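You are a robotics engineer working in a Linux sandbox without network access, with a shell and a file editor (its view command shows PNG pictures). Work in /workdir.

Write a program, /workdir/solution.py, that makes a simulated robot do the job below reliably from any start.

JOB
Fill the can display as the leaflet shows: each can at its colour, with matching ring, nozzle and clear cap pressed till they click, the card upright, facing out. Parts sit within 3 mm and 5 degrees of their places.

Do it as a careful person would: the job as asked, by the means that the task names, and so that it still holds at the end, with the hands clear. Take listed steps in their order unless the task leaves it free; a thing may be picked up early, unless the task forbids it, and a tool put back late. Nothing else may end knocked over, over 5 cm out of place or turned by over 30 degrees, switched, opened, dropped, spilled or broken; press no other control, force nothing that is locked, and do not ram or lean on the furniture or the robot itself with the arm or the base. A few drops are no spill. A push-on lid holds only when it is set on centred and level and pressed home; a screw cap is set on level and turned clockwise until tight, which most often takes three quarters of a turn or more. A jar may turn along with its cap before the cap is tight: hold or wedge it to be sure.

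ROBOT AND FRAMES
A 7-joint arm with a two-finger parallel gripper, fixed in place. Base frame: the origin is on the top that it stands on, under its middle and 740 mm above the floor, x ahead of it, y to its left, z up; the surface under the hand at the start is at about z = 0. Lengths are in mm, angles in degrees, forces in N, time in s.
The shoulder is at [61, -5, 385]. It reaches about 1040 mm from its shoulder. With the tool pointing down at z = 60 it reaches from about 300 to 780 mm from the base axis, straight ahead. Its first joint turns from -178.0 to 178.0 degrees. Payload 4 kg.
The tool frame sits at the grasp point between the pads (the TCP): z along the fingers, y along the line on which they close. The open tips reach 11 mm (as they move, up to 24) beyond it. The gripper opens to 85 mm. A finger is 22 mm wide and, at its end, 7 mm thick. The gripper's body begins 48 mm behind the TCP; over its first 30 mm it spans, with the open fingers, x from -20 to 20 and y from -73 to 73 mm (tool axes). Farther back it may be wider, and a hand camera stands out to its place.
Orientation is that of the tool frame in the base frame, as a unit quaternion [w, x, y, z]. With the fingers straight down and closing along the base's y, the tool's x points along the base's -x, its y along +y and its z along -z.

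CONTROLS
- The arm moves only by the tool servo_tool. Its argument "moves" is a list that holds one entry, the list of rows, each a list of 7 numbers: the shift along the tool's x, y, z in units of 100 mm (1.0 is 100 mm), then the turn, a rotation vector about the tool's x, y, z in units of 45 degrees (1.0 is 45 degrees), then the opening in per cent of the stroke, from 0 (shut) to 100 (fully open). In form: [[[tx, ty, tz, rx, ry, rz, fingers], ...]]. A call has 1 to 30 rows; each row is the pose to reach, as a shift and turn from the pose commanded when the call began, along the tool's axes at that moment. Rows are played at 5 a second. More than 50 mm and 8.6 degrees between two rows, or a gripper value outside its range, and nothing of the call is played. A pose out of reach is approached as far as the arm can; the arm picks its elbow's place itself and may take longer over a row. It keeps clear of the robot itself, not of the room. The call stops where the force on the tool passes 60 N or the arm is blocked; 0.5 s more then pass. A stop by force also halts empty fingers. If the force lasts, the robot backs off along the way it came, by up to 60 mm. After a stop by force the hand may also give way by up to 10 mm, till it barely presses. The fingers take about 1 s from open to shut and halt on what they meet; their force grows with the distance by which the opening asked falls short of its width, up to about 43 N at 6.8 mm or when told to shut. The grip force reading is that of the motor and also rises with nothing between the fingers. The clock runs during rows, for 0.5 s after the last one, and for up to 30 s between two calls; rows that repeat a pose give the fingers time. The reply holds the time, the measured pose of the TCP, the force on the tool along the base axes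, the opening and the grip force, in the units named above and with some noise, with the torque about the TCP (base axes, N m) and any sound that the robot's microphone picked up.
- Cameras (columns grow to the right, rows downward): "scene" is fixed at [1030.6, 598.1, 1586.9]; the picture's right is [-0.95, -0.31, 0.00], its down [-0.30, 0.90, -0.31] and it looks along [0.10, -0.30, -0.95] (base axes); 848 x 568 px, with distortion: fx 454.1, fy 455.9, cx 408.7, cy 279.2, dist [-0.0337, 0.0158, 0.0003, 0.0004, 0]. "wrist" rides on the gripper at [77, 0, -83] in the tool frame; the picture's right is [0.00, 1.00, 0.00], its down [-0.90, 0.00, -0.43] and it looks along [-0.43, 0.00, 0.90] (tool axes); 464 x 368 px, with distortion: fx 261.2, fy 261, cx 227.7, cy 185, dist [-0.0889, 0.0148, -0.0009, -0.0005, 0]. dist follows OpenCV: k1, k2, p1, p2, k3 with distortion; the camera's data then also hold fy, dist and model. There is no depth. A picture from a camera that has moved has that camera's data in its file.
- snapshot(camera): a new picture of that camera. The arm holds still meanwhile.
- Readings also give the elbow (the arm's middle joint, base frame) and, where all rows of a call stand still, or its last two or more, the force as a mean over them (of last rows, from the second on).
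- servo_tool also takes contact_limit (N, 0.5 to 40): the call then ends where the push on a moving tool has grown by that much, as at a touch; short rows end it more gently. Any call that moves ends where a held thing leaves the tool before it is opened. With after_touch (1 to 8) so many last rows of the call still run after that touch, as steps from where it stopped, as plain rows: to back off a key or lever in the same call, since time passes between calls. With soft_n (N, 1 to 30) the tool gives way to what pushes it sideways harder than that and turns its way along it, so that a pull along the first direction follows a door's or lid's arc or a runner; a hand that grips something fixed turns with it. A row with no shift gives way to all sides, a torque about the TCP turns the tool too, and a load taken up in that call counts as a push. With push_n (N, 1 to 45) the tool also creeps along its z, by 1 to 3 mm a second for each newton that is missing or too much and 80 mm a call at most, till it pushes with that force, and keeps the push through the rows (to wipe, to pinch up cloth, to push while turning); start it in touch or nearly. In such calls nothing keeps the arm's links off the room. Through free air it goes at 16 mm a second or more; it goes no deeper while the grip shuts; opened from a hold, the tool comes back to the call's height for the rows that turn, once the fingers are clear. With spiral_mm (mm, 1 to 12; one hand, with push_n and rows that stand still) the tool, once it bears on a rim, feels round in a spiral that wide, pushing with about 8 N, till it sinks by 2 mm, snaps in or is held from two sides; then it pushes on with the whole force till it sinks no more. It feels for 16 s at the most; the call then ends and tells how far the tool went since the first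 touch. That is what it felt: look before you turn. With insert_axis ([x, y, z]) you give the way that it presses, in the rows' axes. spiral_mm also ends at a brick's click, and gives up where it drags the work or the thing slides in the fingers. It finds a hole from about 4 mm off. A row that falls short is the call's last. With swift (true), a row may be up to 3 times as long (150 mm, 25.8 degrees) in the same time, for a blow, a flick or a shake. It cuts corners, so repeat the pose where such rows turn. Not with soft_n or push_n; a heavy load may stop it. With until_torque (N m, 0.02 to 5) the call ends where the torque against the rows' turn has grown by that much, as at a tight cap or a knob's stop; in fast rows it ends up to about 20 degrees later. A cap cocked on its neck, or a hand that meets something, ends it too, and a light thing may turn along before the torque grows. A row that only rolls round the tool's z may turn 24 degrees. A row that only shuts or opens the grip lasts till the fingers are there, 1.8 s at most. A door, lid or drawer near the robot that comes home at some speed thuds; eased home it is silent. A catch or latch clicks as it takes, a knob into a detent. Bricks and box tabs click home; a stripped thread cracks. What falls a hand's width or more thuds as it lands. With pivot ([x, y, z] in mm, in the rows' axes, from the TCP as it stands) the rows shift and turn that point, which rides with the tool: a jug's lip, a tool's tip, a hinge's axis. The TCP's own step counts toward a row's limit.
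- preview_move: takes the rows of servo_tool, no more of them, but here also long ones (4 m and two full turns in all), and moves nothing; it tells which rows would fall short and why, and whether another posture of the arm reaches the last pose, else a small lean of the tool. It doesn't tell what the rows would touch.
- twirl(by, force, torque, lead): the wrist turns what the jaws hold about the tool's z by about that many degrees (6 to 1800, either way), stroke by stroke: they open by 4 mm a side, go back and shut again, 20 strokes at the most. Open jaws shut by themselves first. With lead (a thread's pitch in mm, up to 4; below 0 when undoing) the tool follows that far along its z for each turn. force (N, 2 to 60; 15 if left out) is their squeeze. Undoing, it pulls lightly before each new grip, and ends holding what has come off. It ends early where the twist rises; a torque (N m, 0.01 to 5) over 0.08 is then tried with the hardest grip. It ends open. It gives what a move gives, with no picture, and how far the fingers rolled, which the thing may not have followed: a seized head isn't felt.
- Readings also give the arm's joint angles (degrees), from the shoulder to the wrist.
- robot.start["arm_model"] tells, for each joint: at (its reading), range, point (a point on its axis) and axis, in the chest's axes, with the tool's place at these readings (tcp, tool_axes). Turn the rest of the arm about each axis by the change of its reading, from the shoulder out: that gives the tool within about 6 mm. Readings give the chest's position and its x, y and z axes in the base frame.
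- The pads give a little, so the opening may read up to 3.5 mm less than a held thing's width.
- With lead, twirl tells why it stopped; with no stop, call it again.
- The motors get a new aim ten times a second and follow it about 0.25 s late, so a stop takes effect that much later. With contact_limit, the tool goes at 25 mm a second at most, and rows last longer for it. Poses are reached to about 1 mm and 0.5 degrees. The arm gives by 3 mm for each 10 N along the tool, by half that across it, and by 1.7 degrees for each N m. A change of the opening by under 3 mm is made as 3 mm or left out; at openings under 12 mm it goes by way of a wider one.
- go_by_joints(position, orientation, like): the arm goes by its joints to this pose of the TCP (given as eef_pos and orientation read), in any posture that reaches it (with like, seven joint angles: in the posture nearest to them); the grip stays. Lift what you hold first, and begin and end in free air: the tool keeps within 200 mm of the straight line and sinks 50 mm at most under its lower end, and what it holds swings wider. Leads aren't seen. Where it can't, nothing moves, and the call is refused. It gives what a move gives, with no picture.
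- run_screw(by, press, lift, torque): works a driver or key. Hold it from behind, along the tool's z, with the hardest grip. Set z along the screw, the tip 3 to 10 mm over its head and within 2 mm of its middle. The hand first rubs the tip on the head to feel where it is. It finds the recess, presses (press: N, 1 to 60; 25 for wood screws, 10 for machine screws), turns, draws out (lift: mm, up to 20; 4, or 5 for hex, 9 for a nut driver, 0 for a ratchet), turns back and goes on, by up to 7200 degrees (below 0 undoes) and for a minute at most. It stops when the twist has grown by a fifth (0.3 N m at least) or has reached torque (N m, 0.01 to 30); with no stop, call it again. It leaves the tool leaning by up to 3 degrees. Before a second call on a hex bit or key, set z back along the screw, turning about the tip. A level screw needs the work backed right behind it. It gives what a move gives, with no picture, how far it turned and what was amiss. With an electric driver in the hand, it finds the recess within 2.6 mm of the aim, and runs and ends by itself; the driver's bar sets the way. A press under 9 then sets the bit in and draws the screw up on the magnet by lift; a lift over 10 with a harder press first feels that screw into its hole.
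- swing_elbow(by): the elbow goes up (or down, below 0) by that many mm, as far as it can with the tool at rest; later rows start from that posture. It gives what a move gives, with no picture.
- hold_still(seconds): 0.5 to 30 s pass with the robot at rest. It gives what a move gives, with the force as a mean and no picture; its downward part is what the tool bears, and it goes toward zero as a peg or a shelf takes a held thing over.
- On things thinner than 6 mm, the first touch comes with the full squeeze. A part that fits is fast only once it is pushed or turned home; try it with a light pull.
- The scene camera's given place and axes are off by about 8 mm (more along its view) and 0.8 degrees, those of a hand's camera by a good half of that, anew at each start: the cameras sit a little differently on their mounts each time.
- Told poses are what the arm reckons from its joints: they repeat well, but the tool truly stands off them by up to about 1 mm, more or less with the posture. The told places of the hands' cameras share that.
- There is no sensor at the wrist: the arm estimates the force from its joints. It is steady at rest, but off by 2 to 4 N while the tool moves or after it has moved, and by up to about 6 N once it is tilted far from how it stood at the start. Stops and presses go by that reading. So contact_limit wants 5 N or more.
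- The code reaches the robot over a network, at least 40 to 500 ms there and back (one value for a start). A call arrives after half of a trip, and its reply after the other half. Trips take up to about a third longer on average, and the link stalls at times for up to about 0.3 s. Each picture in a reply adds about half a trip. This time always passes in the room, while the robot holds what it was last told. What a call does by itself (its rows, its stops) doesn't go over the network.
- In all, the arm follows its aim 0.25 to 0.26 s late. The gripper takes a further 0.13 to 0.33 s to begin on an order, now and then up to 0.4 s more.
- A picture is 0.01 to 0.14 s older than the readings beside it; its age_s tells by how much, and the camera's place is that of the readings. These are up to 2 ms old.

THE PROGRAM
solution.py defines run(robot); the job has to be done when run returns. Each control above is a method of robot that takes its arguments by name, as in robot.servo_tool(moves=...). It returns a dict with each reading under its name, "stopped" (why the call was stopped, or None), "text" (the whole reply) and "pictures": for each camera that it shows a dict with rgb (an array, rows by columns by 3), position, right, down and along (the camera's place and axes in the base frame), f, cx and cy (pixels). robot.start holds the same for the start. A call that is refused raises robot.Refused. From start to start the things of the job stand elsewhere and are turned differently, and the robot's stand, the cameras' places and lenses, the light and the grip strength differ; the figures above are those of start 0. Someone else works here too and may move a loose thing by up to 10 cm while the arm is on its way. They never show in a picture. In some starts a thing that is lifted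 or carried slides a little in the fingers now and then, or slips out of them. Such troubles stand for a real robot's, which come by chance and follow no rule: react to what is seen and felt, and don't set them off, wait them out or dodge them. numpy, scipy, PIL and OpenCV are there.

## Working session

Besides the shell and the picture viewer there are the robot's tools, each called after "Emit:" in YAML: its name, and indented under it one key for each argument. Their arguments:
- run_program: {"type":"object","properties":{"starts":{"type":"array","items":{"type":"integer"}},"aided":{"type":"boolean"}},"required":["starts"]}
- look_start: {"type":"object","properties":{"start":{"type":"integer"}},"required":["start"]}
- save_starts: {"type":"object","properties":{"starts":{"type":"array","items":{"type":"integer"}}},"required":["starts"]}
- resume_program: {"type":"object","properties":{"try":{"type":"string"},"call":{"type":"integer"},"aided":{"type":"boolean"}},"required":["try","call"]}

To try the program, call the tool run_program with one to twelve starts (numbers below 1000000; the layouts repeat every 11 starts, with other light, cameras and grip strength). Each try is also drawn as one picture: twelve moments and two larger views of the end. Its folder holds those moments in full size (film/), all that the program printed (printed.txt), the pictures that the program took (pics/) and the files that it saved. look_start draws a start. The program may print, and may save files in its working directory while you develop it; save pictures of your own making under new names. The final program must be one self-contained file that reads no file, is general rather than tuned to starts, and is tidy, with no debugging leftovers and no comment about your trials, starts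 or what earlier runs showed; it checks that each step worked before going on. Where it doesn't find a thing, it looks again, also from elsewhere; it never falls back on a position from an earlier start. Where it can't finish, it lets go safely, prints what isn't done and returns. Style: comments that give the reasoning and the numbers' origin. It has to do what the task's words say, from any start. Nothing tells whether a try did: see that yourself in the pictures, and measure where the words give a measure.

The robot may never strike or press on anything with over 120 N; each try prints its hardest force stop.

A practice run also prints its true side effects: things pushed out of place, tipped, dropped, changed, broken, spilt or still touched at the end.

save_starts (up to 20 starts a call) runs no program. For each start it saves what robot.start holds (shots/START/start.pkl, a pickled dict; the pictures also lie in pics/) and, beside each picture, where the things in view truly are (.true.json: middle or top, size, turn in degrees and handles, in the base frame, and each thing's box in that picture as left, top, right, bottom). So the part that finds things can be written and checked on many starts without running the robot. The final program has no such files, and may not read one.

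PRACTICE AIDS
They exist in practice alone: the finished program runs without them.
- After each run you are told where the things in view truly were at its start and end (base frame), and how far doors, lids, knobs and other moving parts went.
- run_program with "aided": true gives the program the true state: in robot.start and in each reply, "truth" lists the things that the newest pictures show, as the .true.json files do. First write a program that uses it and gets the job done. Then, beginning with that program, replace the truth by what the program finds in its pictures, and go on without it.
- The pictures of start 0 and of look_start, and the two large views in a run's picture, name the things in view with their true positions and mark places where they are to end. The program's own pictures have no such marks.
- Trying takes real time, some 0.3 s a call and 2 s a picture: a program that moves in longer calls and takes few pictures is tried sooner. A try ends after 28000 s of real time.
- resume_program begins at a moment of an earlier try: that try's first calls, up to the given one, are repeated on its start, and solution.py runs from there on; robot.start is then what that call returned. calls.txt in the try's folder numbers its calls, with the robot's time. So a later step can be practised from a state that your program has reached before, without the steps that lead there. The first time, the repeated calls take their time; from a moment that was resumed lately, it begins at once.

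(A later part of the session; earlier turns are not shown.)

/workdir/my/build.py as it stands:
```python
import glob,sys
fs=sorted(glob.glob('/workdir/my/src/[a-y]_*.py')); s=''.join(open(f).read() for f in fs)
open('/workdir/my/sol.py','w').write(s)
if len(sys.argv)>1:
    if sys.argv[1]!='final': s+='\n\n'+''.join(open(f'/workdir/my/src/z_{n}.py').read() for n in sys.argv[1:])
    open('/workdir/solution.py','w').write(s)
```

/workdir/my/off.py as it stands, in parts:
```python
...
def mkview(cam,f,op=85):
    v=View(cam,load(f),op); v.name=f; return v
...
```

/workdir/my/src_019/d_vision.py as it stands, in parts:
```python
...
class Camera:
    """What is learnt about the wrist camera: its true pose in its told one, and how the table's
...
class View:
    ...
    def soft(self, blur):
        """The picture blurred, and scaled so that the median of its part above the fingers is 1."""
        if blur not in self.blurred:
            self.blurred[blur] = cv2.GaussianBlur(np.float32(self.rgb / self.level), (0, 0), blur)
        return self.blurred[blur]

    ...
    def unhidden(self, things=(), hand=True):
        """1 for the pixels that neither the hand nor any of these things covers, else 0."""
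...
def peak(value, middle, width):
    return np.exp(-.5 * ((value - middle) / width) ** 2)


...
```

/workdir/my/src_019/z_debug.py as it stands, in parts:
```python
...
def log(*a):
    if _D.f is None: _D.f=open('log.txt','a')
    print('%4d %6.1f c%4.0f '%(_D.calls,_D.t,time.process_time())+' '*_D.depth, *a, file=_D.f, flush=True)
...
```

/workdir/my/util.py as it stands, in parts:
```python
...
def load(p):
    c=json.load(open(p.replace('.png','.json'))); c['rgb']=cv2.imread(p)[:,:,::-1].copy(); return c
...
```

```bash
cd /workdir/my; cat src/h_job.py
```

```text
# ----------------------------------------------------------------------------------- the job

HOVER = 45          # a carried part arrives this far above where it would first touch
# Where a part rests on its mate instead of going in, these offsets are tried in turn. A ring has
# the least play, 1.3 mm all round, so the offsets are that far apart.
PECKS = [(0, 0), (0, 0)] + [(r * np.cos(a), r * np.sin(a)) for r, turn in ((1.6, 0), (3, .5))
                            for a in (np.array([0, 3, 1, 4, 2, 5]) + turn) * np.pi / 3]
# Overview pictures as (bearing, the camera's distance from the base axis, its height, its pitch outwards).
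SWEEP = ([(b, 450, 520, 15) for b in (3, -25, -53)] + [(b, 390, 520, -15) for b in (-63, -30, 3, 36, 69)]
         + [(b, 450, 520, 15) for b in (80, 55, 30)])


class Job:
    def __init__(self, robot):
        self.scene = Scene()
        self.arm = Arm(robot, self.scene)
        self.planner = Planner(self.arm)

    # -- looking

    def look_at(self, place, distance, count, subject=(), earlier=(), side=(0, 0, 0)):
        views = []
        for _ in range(count):
            self.arm.travel(self.planner.vantage(place, distance, [*earlier, *views], subject, side))
            views.append(self.arm.look())
        return views

    def sweep(self):
        """Pictures of the whole table. Only the room straight ahead is known to be free, so the arm
        first swings there; from then on the hand stays well inside what it has seen to be table."""
        arm, views, seen = self.arm, [], None
        arm.rise(max(400 - arm.T[2, 3], 0))
        x, y, _ = arm.T[:3, 3] - SHOULDER
        arm.travel(arm.joints - np.degrees(np.arctan2(y, x)) * np.eye(7)[0])
        for bearing, out, height, pitch in SWEEP:
            eye = SHOULDER * X + cylindrical(out, np.radians(bearing), height)
            if seen is None or abs(bearing) < 10 or cv2.pointPolygonTest(seen, tuple(eye[:2]), True) > 125:
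                axes = downward(bearing + 180, -pitch - 25.5)
                arm.travel(easiest(pose(eye - axes @ CAMERA[:3, 3], axes))[0])
                views.append(arm.look())
                seen = cv2.convexHull(self.scene.bare_table(views))
        return views

    def survey(self):
        scene, arm = self.scene, self.arm
        arm.fingers(STROKE)
        views = self.sweep()
        scene.find_table(views)
        while not scene.find_leaflet(views):
            if len(views) > 20:
                raise Trouble('the leaflet, which stands in the way of the arm, cannot be made out')
            places = self.search_places(scene.leaflet.centre)
            place = min(places, key=lambda place: sum(view.shows(place, 750) for view in views))
            views += self.look_at(place, 480, 2, [scene.leaflet], views)
        arm.unknown_below = 140             # the cans are the next tallest
        if not scene.find_holder(views):
            views += self.search_holder()
        views += self.look_at(scene.holder.centre, 290, 4, [scene.holder])
        scene.calibrate(views)
        scene.fit([scene.leaflet], views, 3 * SLIDE)
        scene.find_boards(views)
        # Most parts stand on or near the boards. Whatever else seems to be a part gets two close looks too.
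        for board in scene.boards:
            views += self.look_at(board.centre, 330, 2)
        for _ in range(2):
            scene.find_parts(views)
            count = len(views)
            for part in scene.known([scene.leaflet, scene.holder]):
                close = [view for view in views if view.shows(part.centre, 450)]
                views += self.look_at(part.centre, 300, 2 - len(close), scene.parts, close)
            if len(views) == count:
                break
        for part in scene.parts[:4] + [scene.card]:
            if part.T is None:
                self.search(part)
        arm.unknown_below = 0

    def search_places(self, near):
        """Places to look at, one picture's width apart over the table, the nearest first."""
        places = chart_points(0, step=220).reshape(-1, 3)
        places = places[(self.scene.inside_table(places) > 20) & (norm(places - SHOULDER * X, axis=1) < 950)]
        places = [p for p in places if min(t.distance(p[None] + Z)[0] for t in self.scene.opaque() + ROBOT) > 0]
        return [near] + sorted(places, key=lambda p: norm(p - near))

    def search_with(self, find, near, name):
        """Look round a place, then ever further off, till find succeeds on the latest pictures."""
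        views = []
        for i, place in enumerate(self.search_places(near)):
            try:
                views = views[-4:] + self.look_at(place, 340, 2 if i else 3)
            except Dropped:
                raise
            except Trouble:
                continue
            if find(views):
                return views
        raise Trouble(f'the {name} is nowhere to be seen')

    def search_holder(self):
        holder = self.scene.holder
        near = np.array([520., 0, 0]) if holder.T is None else holder.centre
        return self.search_with(self.scene.find_holder, near, holder.name)

    def search(self, part):
        near = self.scene.holder.centre if part.last_seen is None else part.last_seen
        part.T = None
        self.search_with(lambda views: self.scene.find(part, views), near, part.name)

    def inspect(self, part):
        """Measure a loose part from two sides. Anything near it that has gone from its place is
        found again too, since it may now stand in the hand's way."""
        scene, part.missed_at = self.scene, []
        for _ in range(4):
            if part.T is None:
                self.search(part)
            part.last_seen = part.centre
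            views = self.look_at(part.centre, 165 + part.height / 2, 2, [part])
            scene.locate(part, views, part.last_seen, 8 + part.height / 10, part.T)
            if part.toppled:
                views += self.look_at(part.centre, 165 + part.height / 2, 2, [part], views)
                scene.locate(part, views, part.centre, 8, part.T)
            if scene.presence(part, views)[0] > part.evident and not scene.gone(part, views):
                scene.settle(part, views)
                gone = [p for p in scene.known([part, scene.leaflet]) if not p.seated and scene.gone(p, views)]
                for other in gone:
                    self.find_again(other, views)
                if not gone or not scene.gone(part, self.look_at(part.centre, 200, 1, [part])):
                    return views
            part.missed_at.append(part.last_seen)
            scene.find(part, views)
        raise Trouble(f'the {part.name} cannot be made out')

    def find_again(self, thing, views):
        if thing is self.scene.holder:
            if not self.scene.find_holder(views):
                self.search_holder()
        else:
            thing.last_seen = thing.centre
            if not self.scene.find(thing, views):
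                self.search(thing)

    # -- taking

    def check_place(self, part, views):
        """Take one more picture of a part that the hand is coming to, and fit it afresh."""
        views.append(self.arm.look())
        before = part.T
        self.scene.fit([part], views, [1.5, 1.5, 0, 0, 0, 1.5], doubt=[2, 2, 0, 0, 0, 2])
        if norm(part.T[:3, 3] - before[:3, 3]) > 5 or self.scene.gone(part, views[-1:]):
            part.T = before
            raise Trouble(f'the {part.name} is no longer where it was')

    def pick(self, part):
        """Take a part and lift it. Tell whether it may go straight to its place."""
        arm, scene = self.arm, self.scene
        arm.fingers(STROKE)
        self.inspect(part)
        _, tool, above = self.planner.take(part)
        if tool is None:
            raise Trouble(f'the hand finds no room to take the {part.name}')
        relative, toppled = inv(part.T) @ tool, part.toppled
        arm.fingers(part.width + 2 * PLAY)
        arm.travel(above)
        top, views = arm.T[2, 3], []
        try:
            self.check_place(part, views)
            arm.reach(shifted(part.T @ relative, (top - tool[2, 3]) * Z))
            if arm.feel(part.T @ relative) and arm.T[2, 3] > tool[2, 3] + 2:
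                part.shunned.append(tool)
                raise Trouble(f'the fingers met something beside the {part.name}')
            self.check_place(part, views)
            arm.reach(part.T @ relative)
            arm.take(part)
        except Trouble:
            arm.rise(top - arm.T[2, 3])
            raise
        bottom = apply(arm.T @ arm.grip, part.skin())[:, 2].min()
        tops = [t.top for t in scene.known([scene.leaflet]) if t.distance(arm.T[None, :3, 3])[0] < 150]
        arm.rise(max(max(tops, default=0) + 20 - bottom, 60))
        return not toppled

    # -- putting

    def check_grip(self, view):
        """See whether the part has slid or swung between the pads. What lies behind it can feign
        that, so the same must show again from higher up, against another background. Only coloured
        parts show well enough in the hand; for the others it is left to feel."""
        arm = self.arm
        grip = self.seen_grip(view) if arm.load.colour else arm.grip
        if not np.allclose(grip, arm.grip):
            arm.rise(35)
            again = self.seen_grip(arm.look())
            if norm(apply(again - grip, arm.load.skin()), axis=1).mean() < 1.5 + arm.load.height / 40:
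                arm.grip, view.held[0].T = again, view.tool @ again

    def seen_grip(self, view):
        """A picture from one side tells a slide, a shift and a swing apart poorly, so each further freedom
        must pay for itself with a clearly better match. Of a small part it can only tell a slide."""
        held = view.held[0]
        axes = view.tool[:3, :3] @ about(Y, np.degrees(np.arctan2(*view.tool[2, [0, 2]])))      # z is up
        score = self.scene.scorer([held], [view])
        slides = shifted(held.T, np.outer(np.linspace(-1, .5, 46) * min(held.height / 2, 20), axes[:, 2]))
        poses = [held.T, slides[score(slides, .5).argmax()]]
        for swing in (0, 3) if held.height > 30 else ():
            self.scene.fit([held], [view], [2, 0, 3, 0, swing, 0], axes)
            poses.append(held.T)
            held.T = poses[0]
        scores = score(np.array(poses), 1)
        self.report_grip(poses, scores[None], view)
        return inv(view.tool) @ poses[(scores / [1, 1.15, 1.3, 1.42][:len(poses)]).argmax()]

    def report_grip(self, *a):
        pass

    def check_display(self, views, pocket):
        """Measure the holder, and the can that a part is to go on. Tell whether it is about where it was."""
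        scene = self.scene
        before = scene.holder.T
        scene.fit(scene.display(), views, 2 * SLIDE)
        if scene.presence(scene.holder, views[-1:])[0] < scene.holder.evident:
            self.find_again(scene.holder, views[-1:])
        if abs(scene.holder.T - before)[:3, 3].max() > 8 or norm(turn_between(before, scene.holder.T)) > 3:
            return False
        if pocket and scene.stack(pocket):
            scene.fit(scene.stack(pocket), views, [1, 1, 0, 0, 0, 0], doubt=[.6, .6, 0, 0, 0, 0])
        return True

    def hand_for(self, goal):
        """The hand pose, nearest to the present one, that holds the load at a goal."""
        arm = self.arm
        if arm.load.round:
            turn = goal[:3, :3].T @ (arm.aim @ arm.grip)[:3, :3]
            goal = goal @ pose(axes=about(Z, np.degrees(np.arctan2(turn[1, 0] - turn[0, 1], turn[0, 0] + turn[1, 1]))))
        return goal @ inv(arm.grip)

    def deliver(self, part, may_insert):
        """Bring the part in the hand home if this grip allows it, else to where it can be taken anew."""
        arm = self.arm
        for _ in range(6):
            home, tool, above = self.planner.bring(part, arm.grip, may_insert)
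            goal = tool @ arm.grip
            arm.travel(above)
            view = arm.look()
            self.check_grip(view)
            if norm(turn_between(self.hand_for(goal), tool)) > 8:
                continue
            if not home:
                self.set_down(part, goal)
                may_insert = True
            else:
                in_holder = inv(self.scene.home(part)) @ goal
                if self.check_display([view], part.pocket):
                    may_insert = self.insert(part, in_holder, view)
            if not arm.load:
                return
        raise Trouble(f'the {part.name} could not be brought to its place')

    def set_down(self, part, goal):
        arm = self.arm
        arm.reach(shifted(self.hand_for(goal), 12 * Z))
        arm.feel(shifted(self.hand_for(goal), -6 * Z))
        if part is self.scene.card:
            return self.regrip_card(goal[2, 3])
        arm.release()
        arm.rise(part.top - arm.T[2, 3] + 50)

    def regrip_card(self, floor):
        """Only an upright hand fits between the caps. So the card is stood on its edge, where the
        half-open fingers keep it from falling while the hand rights itself about them."""
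        arm, card = self.arm, self.scene.card
        arm.release(5)
        card.T = on_surface([*card.T[:2, 3], floor], np.degrees(np.arctan2(card.T[1, 0], card.T[0, 0])))
        relative = inv(upright_grip(card, arm.grip))
        arm.reach(card.T @ relative)
        self.scene.measure_card(arm.look())
        arm.reach(card.T @ relative)
        arm.take(card)
        arm.rise(60)

    def insert(self, part, in_holder, first_view):
        """Feel the part into its place and leave it there. Return False if it will not go in with
        this grip; if the holder has moved, the part just stays in the hand."""
        arm, scene, views = self.arm, self.scene, [first_view]
        clicks, lift = arm.clicks, (part.entry + 12) * Z
        for peck in PECKS:
            arm.reach(shifted(self.hand_for(scene.home(part) @ in_holder), lift))
            views.append(arm.look())
            self.check_grip(views[-1])
            if not self.check_display(views, part.pocket):
                arm.rise(HOVER)
                return True
            # A touch may shift the holder, so only the next picture counts after it.
            views, home = [], scene.home(part)
            tool = shifted(self.hand_for(home @ in_holder), home[:3, :2] @ peck)
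            arm.reach(shifted(tool, lift))
            arm.feel(shifted(tool, -7 * Z))
            is_in = arm.T[2, 3] - tool[2, 3] < part.engaged
            fast = arm.clicks > clicks or is_in and (not part.snaps or arm.press(22))
            if fast or arm.T[2, 3] - tool[2, 3] < min(part.engaged, 5):
                self.leave(part, fast)
                return True
            arm.reach(shifted(tool, lift))
        arm.rise(HOVER)
        return False

    def leave(self, part, fast):
        """Let go of a part that is in its place, and make sure that it is."""
        arm, scene = self.arm, self.scene
        arm.release()
        part.T = scene.home(part)
        arm.rise(max(part.top - arm.T[2, 3] + 45, 50))
        if not fast:
            self.press_home(part)
        part.seated = True
        views = [arm.look()]
        self.check_display(views, part.pocket)
        if not part.snaps and (scene.gone(part, views) or part is scene.card and not self.card_is_home()):
            part.seated = False
            raise Trouble(f'the {part.name} did not stay in its place')

    def card_is_home(self):
        """Look at the card from in front, and measure how deep and how level it stands in its slot."""
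        scene, card = self.scene, self.scene.card
        home = scene.home(card)
        views = self.look_at(card.centre, 220, 1, [card], side=-home[:3, 1])
        scene.fit(scene.display(), views, 2 * SLIDE)
        scene.fit([card], views, [1.5, 0, 2, 0, 1.5, 0], home[:3, :3])
        scene.face_card(views, home)
        return (scene.presence(card, views)[0] > card.evident and abs(card.T - home)[2, 3] < 3
                and norm(turn_between(home, card.T)) < 4)

    def press_home(self, part):
        """A weak grip slides on a part before it clicks; then the fingertips press on its top instead."""
        arm = self.arm
        opening = 25 if isinstance(part, Ring) else 0       # astride the valve cup, or together
        arm.fingers(opening)
        heading = np.degrees(np.arctan2(arm.T[1, 1], arm.T[0, 1])) - 90
        tool = pose(part.T[:3, 3] + (part.height + fingertip(opening)) * Z, downward(heading))
        clicks = arm.clicks
        arm.reach(shifted(tool, 30 * Z))
        arm.reach(shifted(tool, 12 * Z))
        there = arm.feel(shifted(tool, -7 * Z))
        clicked = arm.clicks > clicks or there and arm.press(35)
        arm.rise(50)
        arm.fingers(STROKE)
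        if not (there or clicked):
            part.last_seen, part.T = part.centre * [1, 1, 0], None
            raise Trouble(f'the {part.name} fell off its can')
        if not clicked:
            raise Trouble(f'the {part.name} did not click')

    # -- the whole

    def fit_part(self, part):
        may_insert = True
        for _ in range(7):
            try:
                if not self.arm.load:
                    may_insert = self.pick(part)
                self.deliver(part, may_insert)
            except Trouble as trouble:
                print(f'{trouble}; trying again')
            if part.seated:
                return
        raise Trouble(f'the {part.name} could not be fitted')

    def fill(self):
        scene = self.scene
        self.survey()
        for kind in (Can, Ring, Nozzle, Cap, Card):
            # The nearest first, since the hand leans over them to reach the farther ones.
            parts = sorted((p for p in scene.parts if isinstance(p, kind)),
                           key=lambda p: np.inf if p.T is None else norm((p.centre - SHOULDER)[:2]))
            for part, pocket in zip(parts, COLOURS):
                if kind in (Nozzle, Cap):
                    part.pocket = pocket
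                self.fit_part(part)

    def withdraw(self):
        """Put down what is still in the hand, and lift the hand clear of everything."""
        arm = self.arm
        if arm.load:
            _, tool, above = self.planner.bring(arm.load, arm.grip, False)
            arm.travel(above)
            arm.feel(shifted(tool, -7 * Z))
            arm.release()
        arm.rise(max(280 - arm.T[2, 3], 0))


def run(robot):
    job = Job(robot)
    try:
        job.fill()
    except (Trouble, Blocked, robot.Refused) as trouble:
        print(f'Stopped: {trouble}.')
    try:
        job.withdraw()
    except (Trouble, Blocked, robot.Refused) as trouble:
        print(f'The hand may not be clear: {trouble}.')
    left = [part.name for part in job.scene.parts if not part.seated]
    print('Not done: ' + ', '.join(left) + '.' if left else 'The display is filled.')
```

```bash
cd /workdir/my; cat src/z_debug.py; cat ov.py; cat t33.py; cat cs.py; cat sv.py; cat lg.sh; nproc; free -g
```

```text
# ===== development only =====
import os, pickle, time, traceback
np.set_printoptions(suppress=True, precision=1, linewidth=200)
cv2.setNumThreads(1)
_MAXT=12
_MODE=open('/workdir/my/mode.txt').read().split()
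class _D: troubles=0; calls=0; t=0; depth=0; truth=None; states={}; job=None; f=None; pic=0; cands=[]
def log(*a):
    if _D.f is None: _D.f=open('log.txt','a')
    print('%4d %6.1f c%4.0f '%(_D.calls,_D.t,time.process_time())+' '*_D.depth, *a, file=_D.f, flush=True)
class _Robot:
    def __init__(s, r): s._r=r; s.start=r.start; s.Refused=r.Refused
    def __getattr__(s, n):
        def call(**k):
            try: r=getattr(s._r,n)(**k)
            except s.Refused as e:
                _D.calls+=1; log('REFUSED',n,e); raise
            _D.calls+=1; _D.t=r.get('time',_D.t)
            if r.get('truth') is not None and n=='snapshot': _D.truth=r['truth']
            if n=='snapshot': _D.pic=_D.calls; log('pic',_D.calls)
            else:
                log('.',n[:5],len(k['moves'][0]) if 'moves' in k else '', 'T' if 'contact_limit' in k else '',np.array(r['eef_pos']),'F',np.array(r.get('mean force',r['force'])),'op',r['opening'],'g',r['gripper_force'],
                    'q',np.round(r['joint angles']).astype(int) if n[0]=='g' else '', r['stopped'] or '', r.get('heard') or '')
            return r
        return call
def _name(n):
    for a,b in ((' pocket',''),(' colour',''),('spray ',''),('clear over',''),('can display ',''),('display ','')): n=n.replace(a,b)
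    return n
def _true(p,T=None):
    if _D.truth is None: return ''
    T=p.T if T is None else T
    if T is None: return 'lost'
    tr=_D.truth; 
    if isinstance(tr,dict): tr=tr.get('things') or [t for v in tr.values() for t in (v['things'] if isinstance(v,dict) else v)]
    c=[t for t in tr if _name(t['name'])==p.name]
    if not c: return 'nt'
    ce=T[:3,3]+T[:3,2]*p.height/2
    t=min(c,key=lambda t:norm(ce-t['centre']))
    dy='' if p.round else ' dyaw%.1f'%((np.degrees(np.arctan2(T[1,0],T[0,0]))-t['yaw']+180)%360-180)
    return 'ERR %s tilt %.0f/%.0f%s'%(ce-t['centre'],angle_from_up(T[:3,2]),t.get('tilt',0),dy)
def _desc(p,T=None):
    T=p.T if T is None else T
    if T is None: return p.name+' None'
    return '%s %s t%.0f y%.0f %s'%(p.name,T[:3,3]+T[:3,2]*p.height/2,angle_from_up(T[:3,2]),np.degrees(np.arctan2(T[1,0],T[0,0])),_true(p,T))
def _wrap(cls,name,after=None,enter=True):
    if not hasattr(cls,name): return
    f=getattr(cls,name)
    def g(self,*a,**k):
        if enter: log('>',name,*[x.name if isinstance(x,Thing) else x for x in a if isinstance(x,(Thing,str,int,float))]); _D.depth+=1
        try: r=f(self,*a,**k)
        except Trouble as e:
            if not hasattr(e,'told'):
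                e.told=1; log('!! TROUBLE',e); _D.troubles+=1
                if _D.troubles>=_MAXT: raise RuntimeError('too many troubles')
            raise
        finally: _D.depth-=enter
        if after: after(self,r,*a)
        return r
    setattr(cls,name,g)
def _snap(sc):
    return dict(offset=sc.camera.offset,tint=sc.camera.table_tint.copy(),table=sc.table and (sc.table.T,tuple(sc.table.size)),boards=[(b.T,tuple(b.size)) for b in sc.boards],
                things=[{k:copy.deepcopy(v) for k,v in vars(t).items() if k!='original'} for t in (sc.leaflet,sc.holder,*sc.parts)])
def _restore(sc,s):
    sc.camera.offset,sc.camera.table_tint,sc.table=s['offset'],s['tint'],Thing('table',*s['table']); sc.boards=[Thing('board',T,z) for T,z in s['boards']]
    for t,d in zip((sc.leaflet,sc.holder,*sc.parts),s['things']): vars(t).update(d)
def _fit(sc,r,things,views,*a):
    s=_snap(sc)
    for v in views[-3:]: _D.states[v.n]=dict(s,opening=v.opening,subject=things[0].name,held=[(h.name,h.T) for h in v.held])
def _look(arm,v): v.n=_D.pic; _D.states[v.n]=dict(_snap(arm.scene),opening=v.opening,subject=None,held=[(h.name,h.T) for h in v.held])
def _dump(): pickle.dump(_D.states,open('states.pkl','wb'))
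def _lean(T): return 'lean%.0f head%.0f'%(angle_from_up(-T[:3,2]),np.degrees(np.arctan2(T[1,1],T[0,1]))-90)
_wrap(Scene,'fit',_fit,False); _wrap(Arm,'look',_look,False)
_wrap(Scene,'calibrate',lambda s,r,*a:log('offset',s.camera.offset[:3,3],turn_between(np.eye(4),s.camera.offset),_desc(s.holder)),False)
_wrap(Scene,'find',lambda s,r,p,*a:log('find',[_desc(q) for q in s.parts if q.name==p.name and not q.seated]),False)
_wrap(Scene,'locate',None,False)
Scene.report_candidate=lambda s,p,pl,score,pr,vi: pr>.3 and log('   cand',p.name,p.centre.round(),'t%.0f s%.0f p%.2f v%.1f'%(angle_from_up(p.T[:3,2]),score,pr,vi))
Scene.report_merit=lambda s,m: log('leaflet',m*100,s.leaflet.T[:2,3])
_wrap(Job,'card_is_home',lambda j,r:log('card home',r,_desc(j.scene.card),(inv(j.scene.home(j.scene.card))@j.scene.card.T)[:3,3]))
Job.report_grip=lambda j,P,sc,v: log('gripfit',' | '.join('%s p%.0f s%s'%((inv(P[0])@T)[[0,2],3],turn_between(P[0],T)[1],s.round()) for T,s in zip(P,sc.T)))
for n in 'survey sweep search search_holder find_again pick deliver set_down regrip_card insert leave press_home withdraw'.split(): _wrap(Job,n)
_wrap(Job,'inspect',lambda j,r,p:log('=',_desc(p),'pres',[round(float(j.scene.presence(p,[v])[0]),2) for v in r]))
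_wrap(Job,'check_place',lambda j,r,p,v:log('place',_desc(p),'pres %.2f %.2f'%j.scene.presence(p,v[-1:])),False)
_wrap(Job,'check_grip',lambda j,r,v:log('grip',j.arm.grip[:3,3],'pitch %.1f'%np.degrees(np.arctan2(j.arm.grip[0,2],j.arm.grip[2,2])),_desc(j.arm.load,v.tool@j.arm.grip)),False)
_wrap(Job,'check_display',lambda j,r,v,pk:log('display',r,_desc(j.scene.holder),'pres %.2f %.2f'%j.scene.presence(j.scene.holder,v[-1:]),[_desc(p) for p in j.scene.stack(pk)[:1]]),False)
_wrap(Planner,'take',lambda s,r,p,*a:a or r[1] is None or log('take c%.1f'%r[0],r[1][:3,3],_lean(r[1]),'q',r[2].round()),False)
_wrap(Planner,'bring',lambda s,r,p,*a:log('bring',r[0],r[1][:3,3],_lean(r[1]),'q',r[2].round()),False)
_wrap(Arm,'take',lambda s,r,p:log('took',s.grip[:3,3],'pitch %.1f'%np.degrees(np.arctan2(s.grip[0,2],s.grip[2,2]))),False)
_wrap(Arm,'press',lambda s,r,*a:log('pressed',r),False)
_fp=Job.fit_part
def _fit_part(j,p):
    if p.seated: return
    pickle.dump(dict(_snap(j.scene),asked=j.arm.asked),open('ck_%d.pkl'%_D.calls,'wb')); _dump()
    log('#### PART',p.name,p.pocket); _fp(j,p)
Job.fit_part=_fit_part
def _report(j):
    for p in j.scene.known([j.scene.leaflet]): log('SURVEY',_desc(p))
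    log('SURVEY lost',[p.name for p in j.scene.parts if p.T is None])
_wrap(Job,'survey',lambda j,r:_report(j),False)
if 'survey' in _MODE:
    def _fill(j):
        j.survey(); _dump()
        for p in j.scene.parts[3:]:
            try: j.inspect(p)
            except Trouble: pass
    Job.fill=_fill
_run=run
def run(robot):
    r=_Robot(robot); _D.t=robot.start['time']
    if robot.start['time']>1:
        path=open('/workdir/my/resume.txt').read().strip(); _D.calls=int(path.split('_')[-1][:-4])
        def survey(j):
            s=pickle.load(open(path,'rb')); _restore(j.scene,s); j.arm.asked=s['asked']; j.arm.unknown_below=0
        Job.survey=survey
    try: _run(r)
    except Exception:
        log(traceback.format_exc()); print(traceback.format_exc()[-200:])
    finally: _dump(); log('END')
# python my/ov.py RUN n1,n2,... [cols] [z]   overlays of a run's pictures with the scene as fitted
from off import *
import pickle
def restore(s):
    sc=Scene(); sc.camera.offset,sc.camera.table_tint,sc.table=s['offset'],s['tint'],Thing('table',*s['table']) if isinstance(s['table'],tuple) else None; sc.boards=[Thing('board',T,z) for T,z in s['boards']]
    for t,d in zip((sc.leaflet,sc.holder,*sc.parts),s['things']): vars(t).update(d)
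    return sc
def rundir(r): return glob.glob(f'/workdir/runs/{r}*')[0] if not os.path.isdir(f'/workdir/runs/{r}') else f'/workdir/runs/{r}'
def picfile(d,n):
    ns=[int(l.split()[0]) for l in open(d+'/log.txt') if ' pic ' in l]
    fs=sorted(glob.glob(d+'/pics/*wrist.png'),key=lambda f:int(os.path.basename(f).split('_')[0]))
    return fs[-len(ns):][ns.index(n)]
def getview(d,n,sc,st):
    v=mkview(sc.camera,picfile(d,n),st['opening']); v.n=n
    for name,T in st['held']:
        o=next((p for p in sc.parts if p.name==name and p.T is None),None) or min((p for p in sc.parts if p.name==name),key=lambda p:norm(p.T-T))
        h=copy.copy(o); h.T=T; h.gripped=True; v.held.append(h)
    return v
if __name__=='__main__':
    d=rundir(sys.argv[1]); S=pickle.load(open(d+'/states.pkl','rb')); ims=[]
    a=sys.argv[2]
    ns=[n for n in S if int(a.split('-')[0])<=n<=int(a.split('-')[1])] if '-' in a else map(int,a.split(','))
    cols=int(sys.argv[3]) if len(sys.argv)>3 else 3
    for n in ns:
        st=S[n]; sc=restore(st); v=getview(d,n,sc,st)
        sub=[t for t in sc.known() if t.name==st['subject']]
        if len(sys.argv)>4 and sub:
            t=min(sub,key=lambda t:norm(t.centre-v.tool[:3,3])); im=zoom(v,t,px=1400//cols)
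        else: im=overlay(v,sc.known()+v.held,min(1400/cols/464,2))
        cv2.putText(im,str(n),(5,20),0,.7,(255,255,0),2); ims.append(im)
    montage(ims,cols,'/workdir/my/a.png')
from ov import *
def mode(v):
    rgb=(v.soft(2.5)*v.level+8)[v.unhidden()>0]; ok=(rgb.mean(1)>50)&(rgb.max(1)<240); rgb=rgb[ok]
    r,b=np.log(rgb[:,0]/rgb[:,1]),np.log(rgb[:,2]/rgb[:,1])
    e=np.linspace(-.4,.4,161); H=cv2.GaussianBlur(np.histogram2d(r,b,(e,e))[0],(0,0),3); c=(e[1:]+e[:-1])/2
    R,B=np.meshgrid(c,c,indexing='ij'); P=peak(R+B,-.18,.05)*peak(R-B,.07,.15)
    i=np.unravel_index((H*P).argmax(),H.shape); return np.array([R[i],B[i]])
for d in sorted(glob.glob('/workdir/runs/019*')):
    fs=sorted(glob.glob(d+'/pics/*wrist.png'),key=lambda f:int(os.path.basename(f).split('_')[0]))
    M=np.array([mode(mkview(Camera(),f)) for f in fs[:40]])*100
    print(d[-7:],'first',M[:2].round().ravel(),'med',np.median(M,0).round(),'lo',np.quantile(M,.1,axis=0).round(),'hi',np.quantile(M,.9,axis=0).round())
print([ (mode(mkview(Camera(),f))*100).round().tolist() for f in sorted(glob.glob('/workdir/shots/*/pics/000_wrist.png'))])
# candidate statistics
import glob,re,sys,json,numpy as np,collections
def truth(s): return json.load(open(f'/workdir/shots/{s%11}/pics/000_scene.true.json'))['things']
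extra={0:[(373,413,16),(245,375,20)],1:[(363,167,16),(275,98,20)],2:[(388,138,16),(243,86,20)],3:[(174,329,16),(160,203,19)],4:[(232,286,16),(205,162,19)],5:[(323,135,7),(243,146,20)],6:[(195,639,16),(127,694,19.5)],7:[(204,618,16),(118,642,19.5)],8:[(363,167,16),(259,125,20)],9:[(279,204,16),(219,173,21)],10:[(661,281,16),(529,333,20)]}
def nm(n):
    for a,b in ((' pocket',''),(' colour',''),('spray ',''),('clear over',''),('can display ',''),('display ','')): n=n.replace(a,b)
    return n
def things(s): return [(nm(t['name']),np.array(t['centre']),t['tilt']) for t in truth(s)]+[('nozzle',np.array(extra[s%11][0]),90*(s%11==5)),('cap',np.array(extra[s%11][1]),0)]
if __name__=='__main__':
  T=collections.defaultdict(list);F=collections.defaultdict(set)
  for d in sorted(glob.glob('/workdir/runs/%s*'%sys.argv[1])):
    s=int(d.split('start')[1]); tr=things(s)
    for l in open(d+'/log.txt'):
        m=re.search(r'cand (.*?) \[(.*?)\] t(\d+) s(\S+) p(\S+) v(\S+)',l)
        if not m: continue
        c=np.array([float(x) for x in m.group(2).split()]); k=m.group(1).split()[-1]; p,v=float(m.group(5)),float(m.group(6))
        if v<=1.1: continue
        e=min(np.linalg.norm(c-x) for n,x,_ in tr if n==m.group(1)); near=min(tr,key=lambda t:np.linalg.norm(c-t[1]))
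        if e<6: T[k].append(p)
        elif e>30 and p>.4: F[k].add('%.2f s%d/%s %s t%s@%s%.0f'%(p,s,l.split()[0],m.group(1).split()[0],m.group(3),near[0].replace(' ',''),np.linalg.norm(c-near[1])))
  for k in T: print(k,len(T[k]),np.sort(T[k])[:8],'\n   F',len(F[k]),sorted(F[k])[::-1][:10])
# summary of survey / inspect errors: python sv.py RUNPREFIX
import glob,re,sys,numpy as np
for d in sorted(glob.glob('/workdir/runs/%s*'%sys.argv[1])):
    out=[]; npic=0
    for l in open(d+'/log.txt'):
        w=l.split(); n=w[0]
        npic+=' pic ' in l
        if ' leaflet [' in l: out.append('L%s/%d'%(max(float(x) for x in re.search(r'\[(.*?)\]',l).group(1).split()),npic))
        if 'SURVEY lost' in l: out.append('[%d pics] lost%s'%(npic,l.split('lost')[1].strip()))
        if '> search' in l or 'TROUBLE' in l or 'Trace' in l: out.append(n+':'+re.sub(r'^.*c *\d+ +','',l.strip())[:50])
        m=re.search(r' = (.*?) \[(.*?)\] t(\d+) y\S+ ERR \[(.*?)\] tilt (\d+)/(\d+)( dyaw(\S+))?',l)
        if m:
            e=np.array([float(x) for x in m.group(4).split()]); dt=int(m.group(5))-int(m.group(6)); dy=float(m.group(8) or 0)
            far=np.linalg.norm(e)>25
            if (not far and (np.linalg.norm(e)>2.5 or abs(dt)>4 or abs(dy)>2)) or far and (int(m.group(5)) or m.group(1) not in('nozzle','cap')): out.append('%s:%s %s t%s/%s'%(n,m.group(1),(e if not far else np.array([float(x) for x in m.group(2).split()])).round().astype(int),m.group(5),'?' if far else m.group(6))+(' dy%.0f'%dy if abs(dy)>2 else ''))
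    print(d.split('_')[-1],' | '.join(out))
#!/bin/bash
# lg.sh RUN FROM TO [all]  : compact log
f=$(ls -d /workdir/runs/$1* | head -1)/log.txt
awk -v a=$2 -v b=$3 '$1>=a && $1<=b' $f | sed -E 's/^ *([0-9]+) +([0-9]+)\.[0-9] c *[0-9]+ +/\1 /; s/  +/ /g; s/\[ /[/g; s/ \]/]/g' | { if [ "$4" = all ]; then grep -v " cand \| pic "; else grep -v "^[0-9]* \. \| pic \| cand "; fi; } | cut -c1-${W:-200}
2
               total        used        free      shared  buff/cache   available
Mem:               3           0           3           0           0           3
Swap:              0           0           0
```

```bash
cd /workdir/my; cat off.py; cat > t34.py <<'E'
from ov import *
def mode(vs):
    H=0
    e=np.linspace(-.4,.4,161); c=(e[1:]+e[:-1])/2
    for v in vs:
        rgb=(v.soft(2.5)*v.level+8)[v.unhidden()>0]; ok=(rgb.mean(1)>50)&(rgb.max(1)<240); rgb=rgb[ok]
        r,b=np.log(rgb[:,0]/rgb[:,1]),np.log(rgb[:,2]/rgb[:,1])
        H=H+cv2.GaussianBlur(np.histogram2d(r,b,(e,e))[0],(0,0),3)
    R,B=np.meshgrid(c,c,indexing='ij'); P=peak(R+B,-.18,.05)*peak(R-B,.07,.15)
    i=np.unravel_index((H*P).argmax(),H.shape); return np.array([R[i],B[i]])
for d in sorted(glob.glob('/workdir/runs/01[5689]*')):
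    fs=sorted(glob.glob(d+'/pics/*wrist.png'),key=lambda f:int(os.path.basename(f).split('_')[0]))
    vs=[mkview(Camera(),f) for f in fs[:8]]
    S=pickle.load(open(d+'/states.pkl','rb')) if os.path.exists(d+'/states.pkl') else {}
    print(d[-11:],(100*mode(vs[:1])).round(),(100*mode(vs)).round(),(100*S[max(S)]['tint']).round(1) if S else '')
E
python t34.py
```

```text
import sys,glob,json,time,os,subprocess; sys.path.insert(0,'/workdir/my')
os.environ['OMP_NUM_THREADS']=os.environ['OPENBLAS_NUM_THREADS']='1'
import cv2; cv2.setNumThreads(1)
subprocess.run([sys.executable,'/workdir/my/build.py'])
from sol import *
from util import load,montage
np.set_printoptions(suppress=True,precision=1,linewidth=170)
def truth(s): return json.load(open(f'/workdir/shots/{s%11}/pics/000_scene.true.json'))['things']
def mkview(cam,f,op=85):
    v=View(cam,load(f),op); v.name=f; return v
def overlay(v,things,k=1.,mask=None,box=None,size=None):
    box=box or (0,0); size=size or (int(464*k),int(368*k))
    rgb=v.rgb if mask is None else np.uint8(v.rgb*(.55+.45*mask[...,None]))
    im=cv2.warpAffine(rgb,np.array([[k,0,-k*box[0]],[0,k,-k*box[1]]],float),size,flags=cv2.INTER_CUBIC)
    for t in things:
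        if t.T is None: continue
        e=apply(inv(t.T),v.T[None,:3,3])
        for P,c in (t.outline(e) if hasattr(t,'outline') else [(rectangle(0,0,*t.size,(12,12)),0)]):
            for p in (v.pixels(apply(t.T,P.reshape(-1,3)))-box)*k:
                if abs(p).max()<3000: cv2.circle(im,(int(p[0]*8),int(p[1]*8)),7,(255,0,255) if c else (0,255,255),-1,cv2.LINE_AA,3)
    return im
def zoom(v,t,others=(),mask=None,px=380):
    a=v.pixels(apply(t.T,t.skin())); c=(a.min(0)+a.max(0))/2; h=(a.max(0)-a.min(0)).max()/2*1.3+6
    return overlay(v,[t,*others],px/2/h,mask,tuple(c-h),(px,px))
def errs(sc,s):
    out=[]
    for t in truth(s):
        n=t['name'].replace(' pocket','').replace(' colour','').replace('spray ','').replace('clear over','').replace('can display ','').replace('display ','')
        c=[p for p in sc.known() if p.name==n]
        if not c: out.append(f'{n} MISSING'); continue
        p=min(c,key=lambda p:norm(p.centre-t['centre'])); e=norm(p.centre-t['centre']); dt=angle_from_up(p.T[:3,2])-t['tilt']
        dy=(np.degrees(np.arctan2(p.T[1,0],p.T[0,0]))-t['yaw']+180)%360-180 if not p.round else 0
        if e>3 or abs(dt)>4 or abs(dy)>2: out.append(f'{n} {p.centre-t["centre"]} dt{dt:.0f} dy{dy:.0f}')
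    return outTraceback (most recent call last):
  File "/workdir/my/t34.py", line 14, in <module>
    S=pickle.load(open(d+'/states.pkl','rb')) if os.path.exists(d+'/states.pkl') else {}
      ~~~~~~~~~~~^^^^^^^^^^^^^^^^^^^^^^^^^^^^
EOFError: Ran out of input
```

```bash
cd /workdir/my; sed -i "s/if os.path.exists(d+'\/states.pkl') else/if os.path.exists(d+'\/states.pkl') and os.path.getsize(d+'\/states.pkl') else/" t34.py; python t34.py
```

```text
/015_start0 [ -5. -11.] [ -5. -12.] 
/015_start1 [ -7. -12.] [ -7. -12.] 
/015_start5 [ -3. -11.] [ -4. -11.] 
/015_start7 [ -6. -10.] [ -6. -10.] 
/016_start0 [ -5. -11.] [ -5. -12.] [ -4.5 -11.7]
/016_start1 [ -7. -12.] [ -7. -12.] [ -6.6 -12.1]
/016_start5 [ -3. -11.] [ -4. -11.] [ -3.2 -10.5]
/016_start7 [ -6. -10.] [ -6. -10.] [-4.6 -9.1]
018_start12 [-6. -8.] [-7. -8.] [-6.4 -6.8]
018_start16 [ -6. -13.] [ -6. -13.] [ -5.8 -13.1]
018_start18 [ -3. -13.] [ -3. -13.] [ -1.7 -13. ]
018_start20 [ -3. -13.] [ -2. -13.] [ -2.2 -12.7]
019_start16 [ -6. -13.] [ -6. -13.] [ -5.7 -13. ]
019_start22 [  1. -18.] [  1. -18.] [ -6. -13.]
019_start23 [ -8. -14.] [ -8. -14.] [ -7.5 -13.9]
019_start24 [ -2. -19.] [ -2. -19.] [ -2.  -19.5]
019_start25 [ -5. -15.] [ -5. -15.] [ -4.4 -15.4]
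019_start26 [-13.  -6.] [-13.  -6.] [ -6. -13.]
019_start27 [ -2. -17.] [ -2. -17.] [ -2.2 -16. ]
019_start28 [ -3. -13.] [ -3. -13.] [ -2.4 -12.1]
019_start29 [ -4. -13.] [ -4. -12.] [ -2.9 -12.2]
019_start30 [ -6. -10.] [ -6. -10.] [-5.5 -9.5]
019_start31 [-12.  -5.] [-12.  -6.] [-11.3  -4.9]
019_start32 [ -6. -12.] [ -5. -12.] [ -4.6 -11.7]
```

```bash
cd /workdir/my; W=170 ./lg.sh 019_start16 36 140 | head -70; echo; W=170 ./lg.sh 019_start25 78 160 | head -40
```

```text
36 find ['red can [818.4 -224.2 70.5] t0 y-1 ERR [-0.6 -0.2 -0.5] tilt 0/0']
36 find ['yellow can [889.2 -304.1 62.5] t0 y4 ERR [0.2 -0.1 -0.5] tilt 0/0']
36 find ['green can [741.2 -164.9 70.5] t0 y-1 ERR [0.2 0.1 -0.5] tilt 0/0']
36 find ['blue can [789.9 -102.6 70.5] t0 y1 ERR [-0.1 0.4 -0.5] tilt 0/0']
36 find ['card [895.6 -50.2 40.5] t0 y138 ERR [-0.4 -0.2 -0.5] tilt 0/0 dyaw-0.3']
36 find ['red ring [510.7 220.8 14.] t0 y-4 ERR [-0.3 -0.2 0.] tilt 0/0']
36 find ['yellow ring [381.9 118.5 13.7] t11 y-1 ERR [-1.1 1.5 -0.3] tilt 11/0']
36 find ['green ring [627.7 283.2 10.5] t15 y1 ERR [-0.3 0.2 0.5] tilt 15/15']
36 find ['blue ring [447.8 150.7 14.] t0 y-2 ERR [-0.2 -0.3 0.] tilt 0/0']
36 find ['nozzle [501. 295.4 16.] t0 y1 ERR [-0. -0.6 -0.] tilt 0/0', 'nozzle [525.4 329.6 16.] t0 y0 ERR [-0.6 -1.4 0.] tilt 0/0', 'nozzle [322. 133.6 7.4] t90 y-127 ERR
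36 find ['cap [431.1 406.4 26.] t19 y2 ERR [-0.9 -0.6 -0.] tilt 19/20', 'cap [294.9 312.6 19.5] t0 y0 ERR [-1.1 -0.4 -0.5] tilt 0/0', 'cap [243.5 146.2 19.5] t0 y-2 ERR [
36 SURVEY holder [621.8 50.6 15.] t0 y-8 ERR [-0.2 -0.4 -0.] tilt 0/0 dyaw0.3
36 SURVEY red can [818.4 -224.2 70.5] t0 y-1 ERR [-0.6 -0.2 -0.5] tilt 0/0
36 SURVEY yellow can [889.2 -304.1 62.5] t0 y4 ERR [0.2 -0.1 -0.5] tilt 0/0
36 SURVEY green can [741.2 -164.9 70.5] t0 y-1 ERR [0.2 0.1 -0.5] tilt 0/0
36 SURVEY blue can [789.9 -102.6 70.5] t0 y1 ERR [-0.1 0.4 -0.5] tilt 0/0
36 SURVEY red ring [510.7 220.8 14.] t0 y-4 ERR [-0.3 -0.2 0.] tilt 0/0
36 SURVEY yellow ring [381.9 118.5 13.7] t11 y-1 ERR [-1.1 1.5 -0.3] tilt 11/0
36 SURVEY green ring [627.7 283.2 10.5] t15 y1 ERR [-0.3 0.2 0.5] tilt 15/15
36 SURVEY blue ring [447.8 150.7 14.] t0 y-2 ERR [-0.2 -0.3 0.] tilt 0/0
36 SURVEY nozzle [501. 295.4 16.] t0 y1 ERR [-0. -0.6 -0.] tilt 0/0
36 SURVEY nozzle [525.4 329.6 16.] t0 y0 ERR [-0.6 -1.4 0.] tilt 0/0
36 SURVEY nozzle [322. 133.6 7.4] t90 y-127 ERR [-100. -63.4 -8.6] tilt 90/0
36 SURVEY nozzle [421.5 196. 16.] t0 y-1 ERR [-0.5 -1. -0.] tilt 0/0
36 SURVEY cap [431.1 406.4 26.] t19 y2 ERR [-0.9 -0.6 -0.] tilt 19/20
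36 SURVEY cap [294.9 312.6 19.5] t0 y0 ERR [-1.1 -0.4 -0.5] tilt 0/0
36 SURVEY cap [243.5 146.2 19.5] t0 y-2 ERR [-119.5 -110.8 -8.5] tilt 0/0
36 SURVEY cap [362.1 256.4 27.5] t0 y1 ERR [-0.9 -0.6 -0.5] tilt 0/0
36 SURVEY card [895.6 -50.2 40.5] t0 y138 ERR [-0.4 -0.2 -0.5] tilt 0/0 dyaw-0.3
36 SURVEY lost []
36 > inspect blue can
41 find ['blue can None']
41 > search blue can
49 find ['blue can [790. -102. 70.5] t0 y-0 ERR [-0. 1. -0.5] tilt 0/0']
53 = blue can [789.5 -102.7 70.5] t0 y9 ERR [-0.5 0.3 -0.5] tilt 0/0 pres [0.72, 0.8]
53 > inspect red ring
57 = red ring [510.8 220.9 14.] t0 y-2 ERR [-0.2 -0.1 -0.] tilt 0/0 pres [0.92, 0.98]
57 > inspect yellow ring
61 = yellow ring [382.9 116.8 14.] t0 y-2 ERR [-0.1 -0.2 0.] tilt 0/0 pres [0.63, 0.69]
61 > inspect green ring
66 = green ring [628. 283.1 11.1] t14 y-3 ERR [0. 0.1 1.1] tilt 14/15 pres [0.96, 0.74]
66 > inspect blue ring
70 = blue ring [447.9 150.8 14.] t0 y-1 ERR [-0.1 -0.2 -0.] tilt 0/0 pres [0.79, 0.93]
70 > inspect nozzle
74 = nozzle [500.7 295.8 16.] t0 y1 ERR [-0.3 -0.2 -0.] tilt 0/0 pres [0.99, 0.79]
74 > inspect nozzle
78 = nozzle [525. 330.3 16.] t0 y-2 ERR [-1. -0.7 -0.] tilt 0/0 pres [0.76, 0.96]
78 > inspect nozzle
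89 = nozzle [322.5 134.3 7.4] t90 y128 ERR [-99.5 -62.7 -8.6] tilt 90/0 pres [0.39, 0.51, 0.95, 0.99]
89 > inspect nozzle
93 = nozzle [421.8 196.9 16.] t0 y-0 ERR [-0.2 -0.1 0.] tilt 0/0 pres [0.79, 0.94]
93 > inspect cap
97 = cap [431.5 406.6 26.8] t18 y2 ERR [-0.5 -0.4 0.8] tilt 18/20 pres [0.84, 0.94]
97 > inspect cap
101 > find_again nozzle
101 find ['nozzle [500.7 295.8 16.] t0 y1 ERR [-0.3 -0.2 -0.] tilt 0/0', 'nozzle [525. 330.3 16.] t0 y-2 ERR [-1. -0.7 -0.] tilt 0/0', 'nozzle None', 'nozzle [421.8 196.9
101 > search nozzle
107 find ['nozzle [500.7 295.8 16.] t0 y1 ERR [-0.3 -0.2 -0.] tilt 0/0', 'nozzle [525. 330.3 16.] t0 y-2 ERR [-1. -0.7 -0.] tilt 0/0', 'nozzle [322.4 133.8 7.4] t90 y-150
109 = cap [294.9 312.3 19.5] t0 y-1 ERR [-1.1 -0.7 -0.5] tilt 0/0 pres [0.81, 0.61]
109 > inspect cap
114 = cap [243.7 145.5 19.5] t0 y1 ERR [-119.3 -111.5 -8.5] tilt 0/0 pres [0.69, 0.91]
114 > inspect cap
118 > find_again nozzle
118 find ['nozzle [500.7 295.8 16.] t0 y1 ERR [-0.3 -0.2 -0.] tilt 0/0', 'nozzle [525. 330.3 16.] t0 y-2 ERR [-1. -0.7 -0.] tilt 0/0', 'nozzle None', 'nozzle [421.8 196.9
118 > search nozzle
124 find ['nozzle [500.7 295.8 16.] t0 y1 ERR [-0.3 -0.2 -0.] tilt 0/0', 'nozzle [525. 330.3 16.] t0 y-2 ERR [-1. -0.7 -0.] tilt 0/0', 'nozzle [322.7 134.1 7.4] t90 y108 
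126 = cap [362.4 256.5 27.5] t0 y0 ERR [-0.6 -0.5 -0.5] tilt 0/0 pres [0.8, 0.94]
126 > inspect card
132 > find_again red can
132 find ['red can None']

78 = cap [313.2 530.7 27.5] t0 y-0 ERR [-0.8 0.7 -0.5] tilt 0/0 pres [0.96, 0.85]
78 > inspect cap
82 = cap [172.4 462.4 19.5] t0 y-3 ERR [-0.6 0.4 -0.5] tilt 0/0 pres [0.7, 0.91]
82 > inspect cap
94 find ['cap [313.2 530.7 27.5] t0 y-0 ERR [-0.8 0.7 -0.5] tilt 0/0', 'cap [172.4 462.4 19.5] t0 y-3 ERR [-0.6 0.4 -0.5] tilt 0/0', 'cap None', 'cap [277.2 470.3 27.1] t
94 > search cap
102 find ['cap [313.2 530.7 27.5] t0 y-0 ERR [-0.8 0.7 -0.5] tilt 0/0', 'cap [172.4 462.4 19.5] t0 y-3 ERR [-0.6 0.4 -0.5] tilt 0/0', 'cap [956.7 -219. 22.5] t84 y57 ERR 
111 find ['cap [313.2 530.7 27.5] t0 y-0 ERR [-0.8 0.7 -0.5] tilt 0/0', 'cap [172.4 462.4 19.5] t0 y-3 ERR [-0.6 0.4 -0.5] tilt 0/0', 'cap None', 'cap [277.2 470.3 27.1] 
111 > search cap
117 find ['cap [313.2 530.7 27.5] t0 y-0 ERR [-0.8 0.7 -0.5] tilt 0/0', 'cap [172.4 462.4 19.5] t0 y-3 ERR [-0.6 0.4 -0.5] tilt 0/0', 'cap None', 'cap [277.2 470.3 27.1] 
121 find ['cap [313.2 530.7 27.5] t0 y-0 ERR [-0.8 0.7 -0.5] tilt 0/0', 'cap [172.4 462.4 19.5] t0 y-3 ERR [-0.6 0.4 -0.5] tilt 0/0', 'cap None', 'cap [277.2 470.3 27.1] 
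125 find ['cap [313.2 530.7 27.5] t0 y-0 ERR [-0.8 0.7 -0.5] tilt 0/0', 'cap [172.4 462.4 19.5] t0 y-3 ERR [-0.6 0.4 -0.5] tilt 0/0', 'cap None', 'cap [277.2 470.3 27.1] 
129 find ['cap [313.2 530.7 27.5] t0 y-0 ERR [-0.8 0.7 -0.5] tilt 0/0', 'cap [172.4 462.4 19.5] t0 y-3 ERR [-0.6 0.4 -0.5] tilt 0/0', 'cap None', 'cap [277.2 470.3 27.1] 
134 find ['cap [313.2 530.7 27.5] t0 y-0 ERR [-0.8 0.7 -0.5] tilt 0/0', 'cap [172.4 462.4 19.5] t0 y-3 ERR [-0.6 0.4 -0.5] tilt 0/0', 'cap None', 'cap [277.2 470.3 27.1] 
139 find ['cap [313.2 530.7 27.5] t0 y-0 ERR [-0.8 0.7 -0.5] tilt 0/0', 'cap [172.4 462.4 19.5] t0 y-3 ERR [-0.6 0.4 -0.5] tilt 0/0', 'cap [955.1 -0.2 27.2] t76 y-129 ERR
148 find ['cap [313.2 530.7 27.5] t0 y-0 ERR [-0.8 0.7 -0.5] tilt 0/0', 'cap [172.4 462.4 19.5] t0 y-3 ERR [-0.6 0.4 -0.5] tilt 0/0', 'cap [971.7 -183.6 23.2] t90 y147 ER
156 find ['cap [313.2 530.7 27.5] t0 y-0 ERR [-0.8 0.7 -0.5] tilt 0/0', 'cap [172.4 462.4 19.5] t0 y-3 ERR [-0.6 0.4 -0.5] tilt 0/0', 'cap None', 'cap [277.2 470.3 27.1] 
156 !! TROUBLE the cap cannot be made out
156 > inspect cap
```

```bash
cd /workdir/my; grep " pic " ../runs/019_start16/log.txt | awk '{printf $1" "}'; echo; grep " pic " ../runs/019_start25/log.txt | awk '{printf $1" "}'; echo; grep -n "SURVEY cap" ../runs/019_start25/log.txt; python ov.py 019_start16 36-41 2; cp a.png b.png; python ov.py 019_start25 83-94 2
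```

```text
5 7 9 11 13 16 18 21 23 25 27 29 31 33 36 39 41 43 46 49 51 53 55 57 59 61 64 66 68 70 72 74 76 78 81 83 86 89 91 93 95 97 99 101 103 105 107 109 111 114 116 118 120 122 124 126 129 132 135 137 139 142 
5 7 9 11 13 15 17 19 21 24 26 28 30 32 35 37 39 41 43 45 47 49 51 53 55 57 59 61 63 65 67 69 72 74 76 78 80 82 86 89 92 94 97 99 102 105 107 109 111 113 115 117 119 121 123 125 127 129 132 134 137 139 141 144 146 148 150 152 154 156 160 162 164 166 
136:  37   93.1 c  54  SURVEY cap [313.4 530.4  27.5] t0 y-3 ERR [-0.6  0.4 -0.5] tilt 0/0
137:  37   93.1 c  54  SURVEY cap [172.3 462.4  19.5] t0 y-1 ERR [-0.7  0.4 -0.5] tilt 0/0
138:  37   93.1 c  54  SURVEY cap [811.6 -53.7  35.4] t112 y95 ERR [ 533.6 -523.7    7.4] tilt 112/0
139:  37   93.1 c  54  SURVEY cap [277.2 470.3  27.1] t6 y0 ERR [-0.8  0.3 -0.9] tilt 6/0
```

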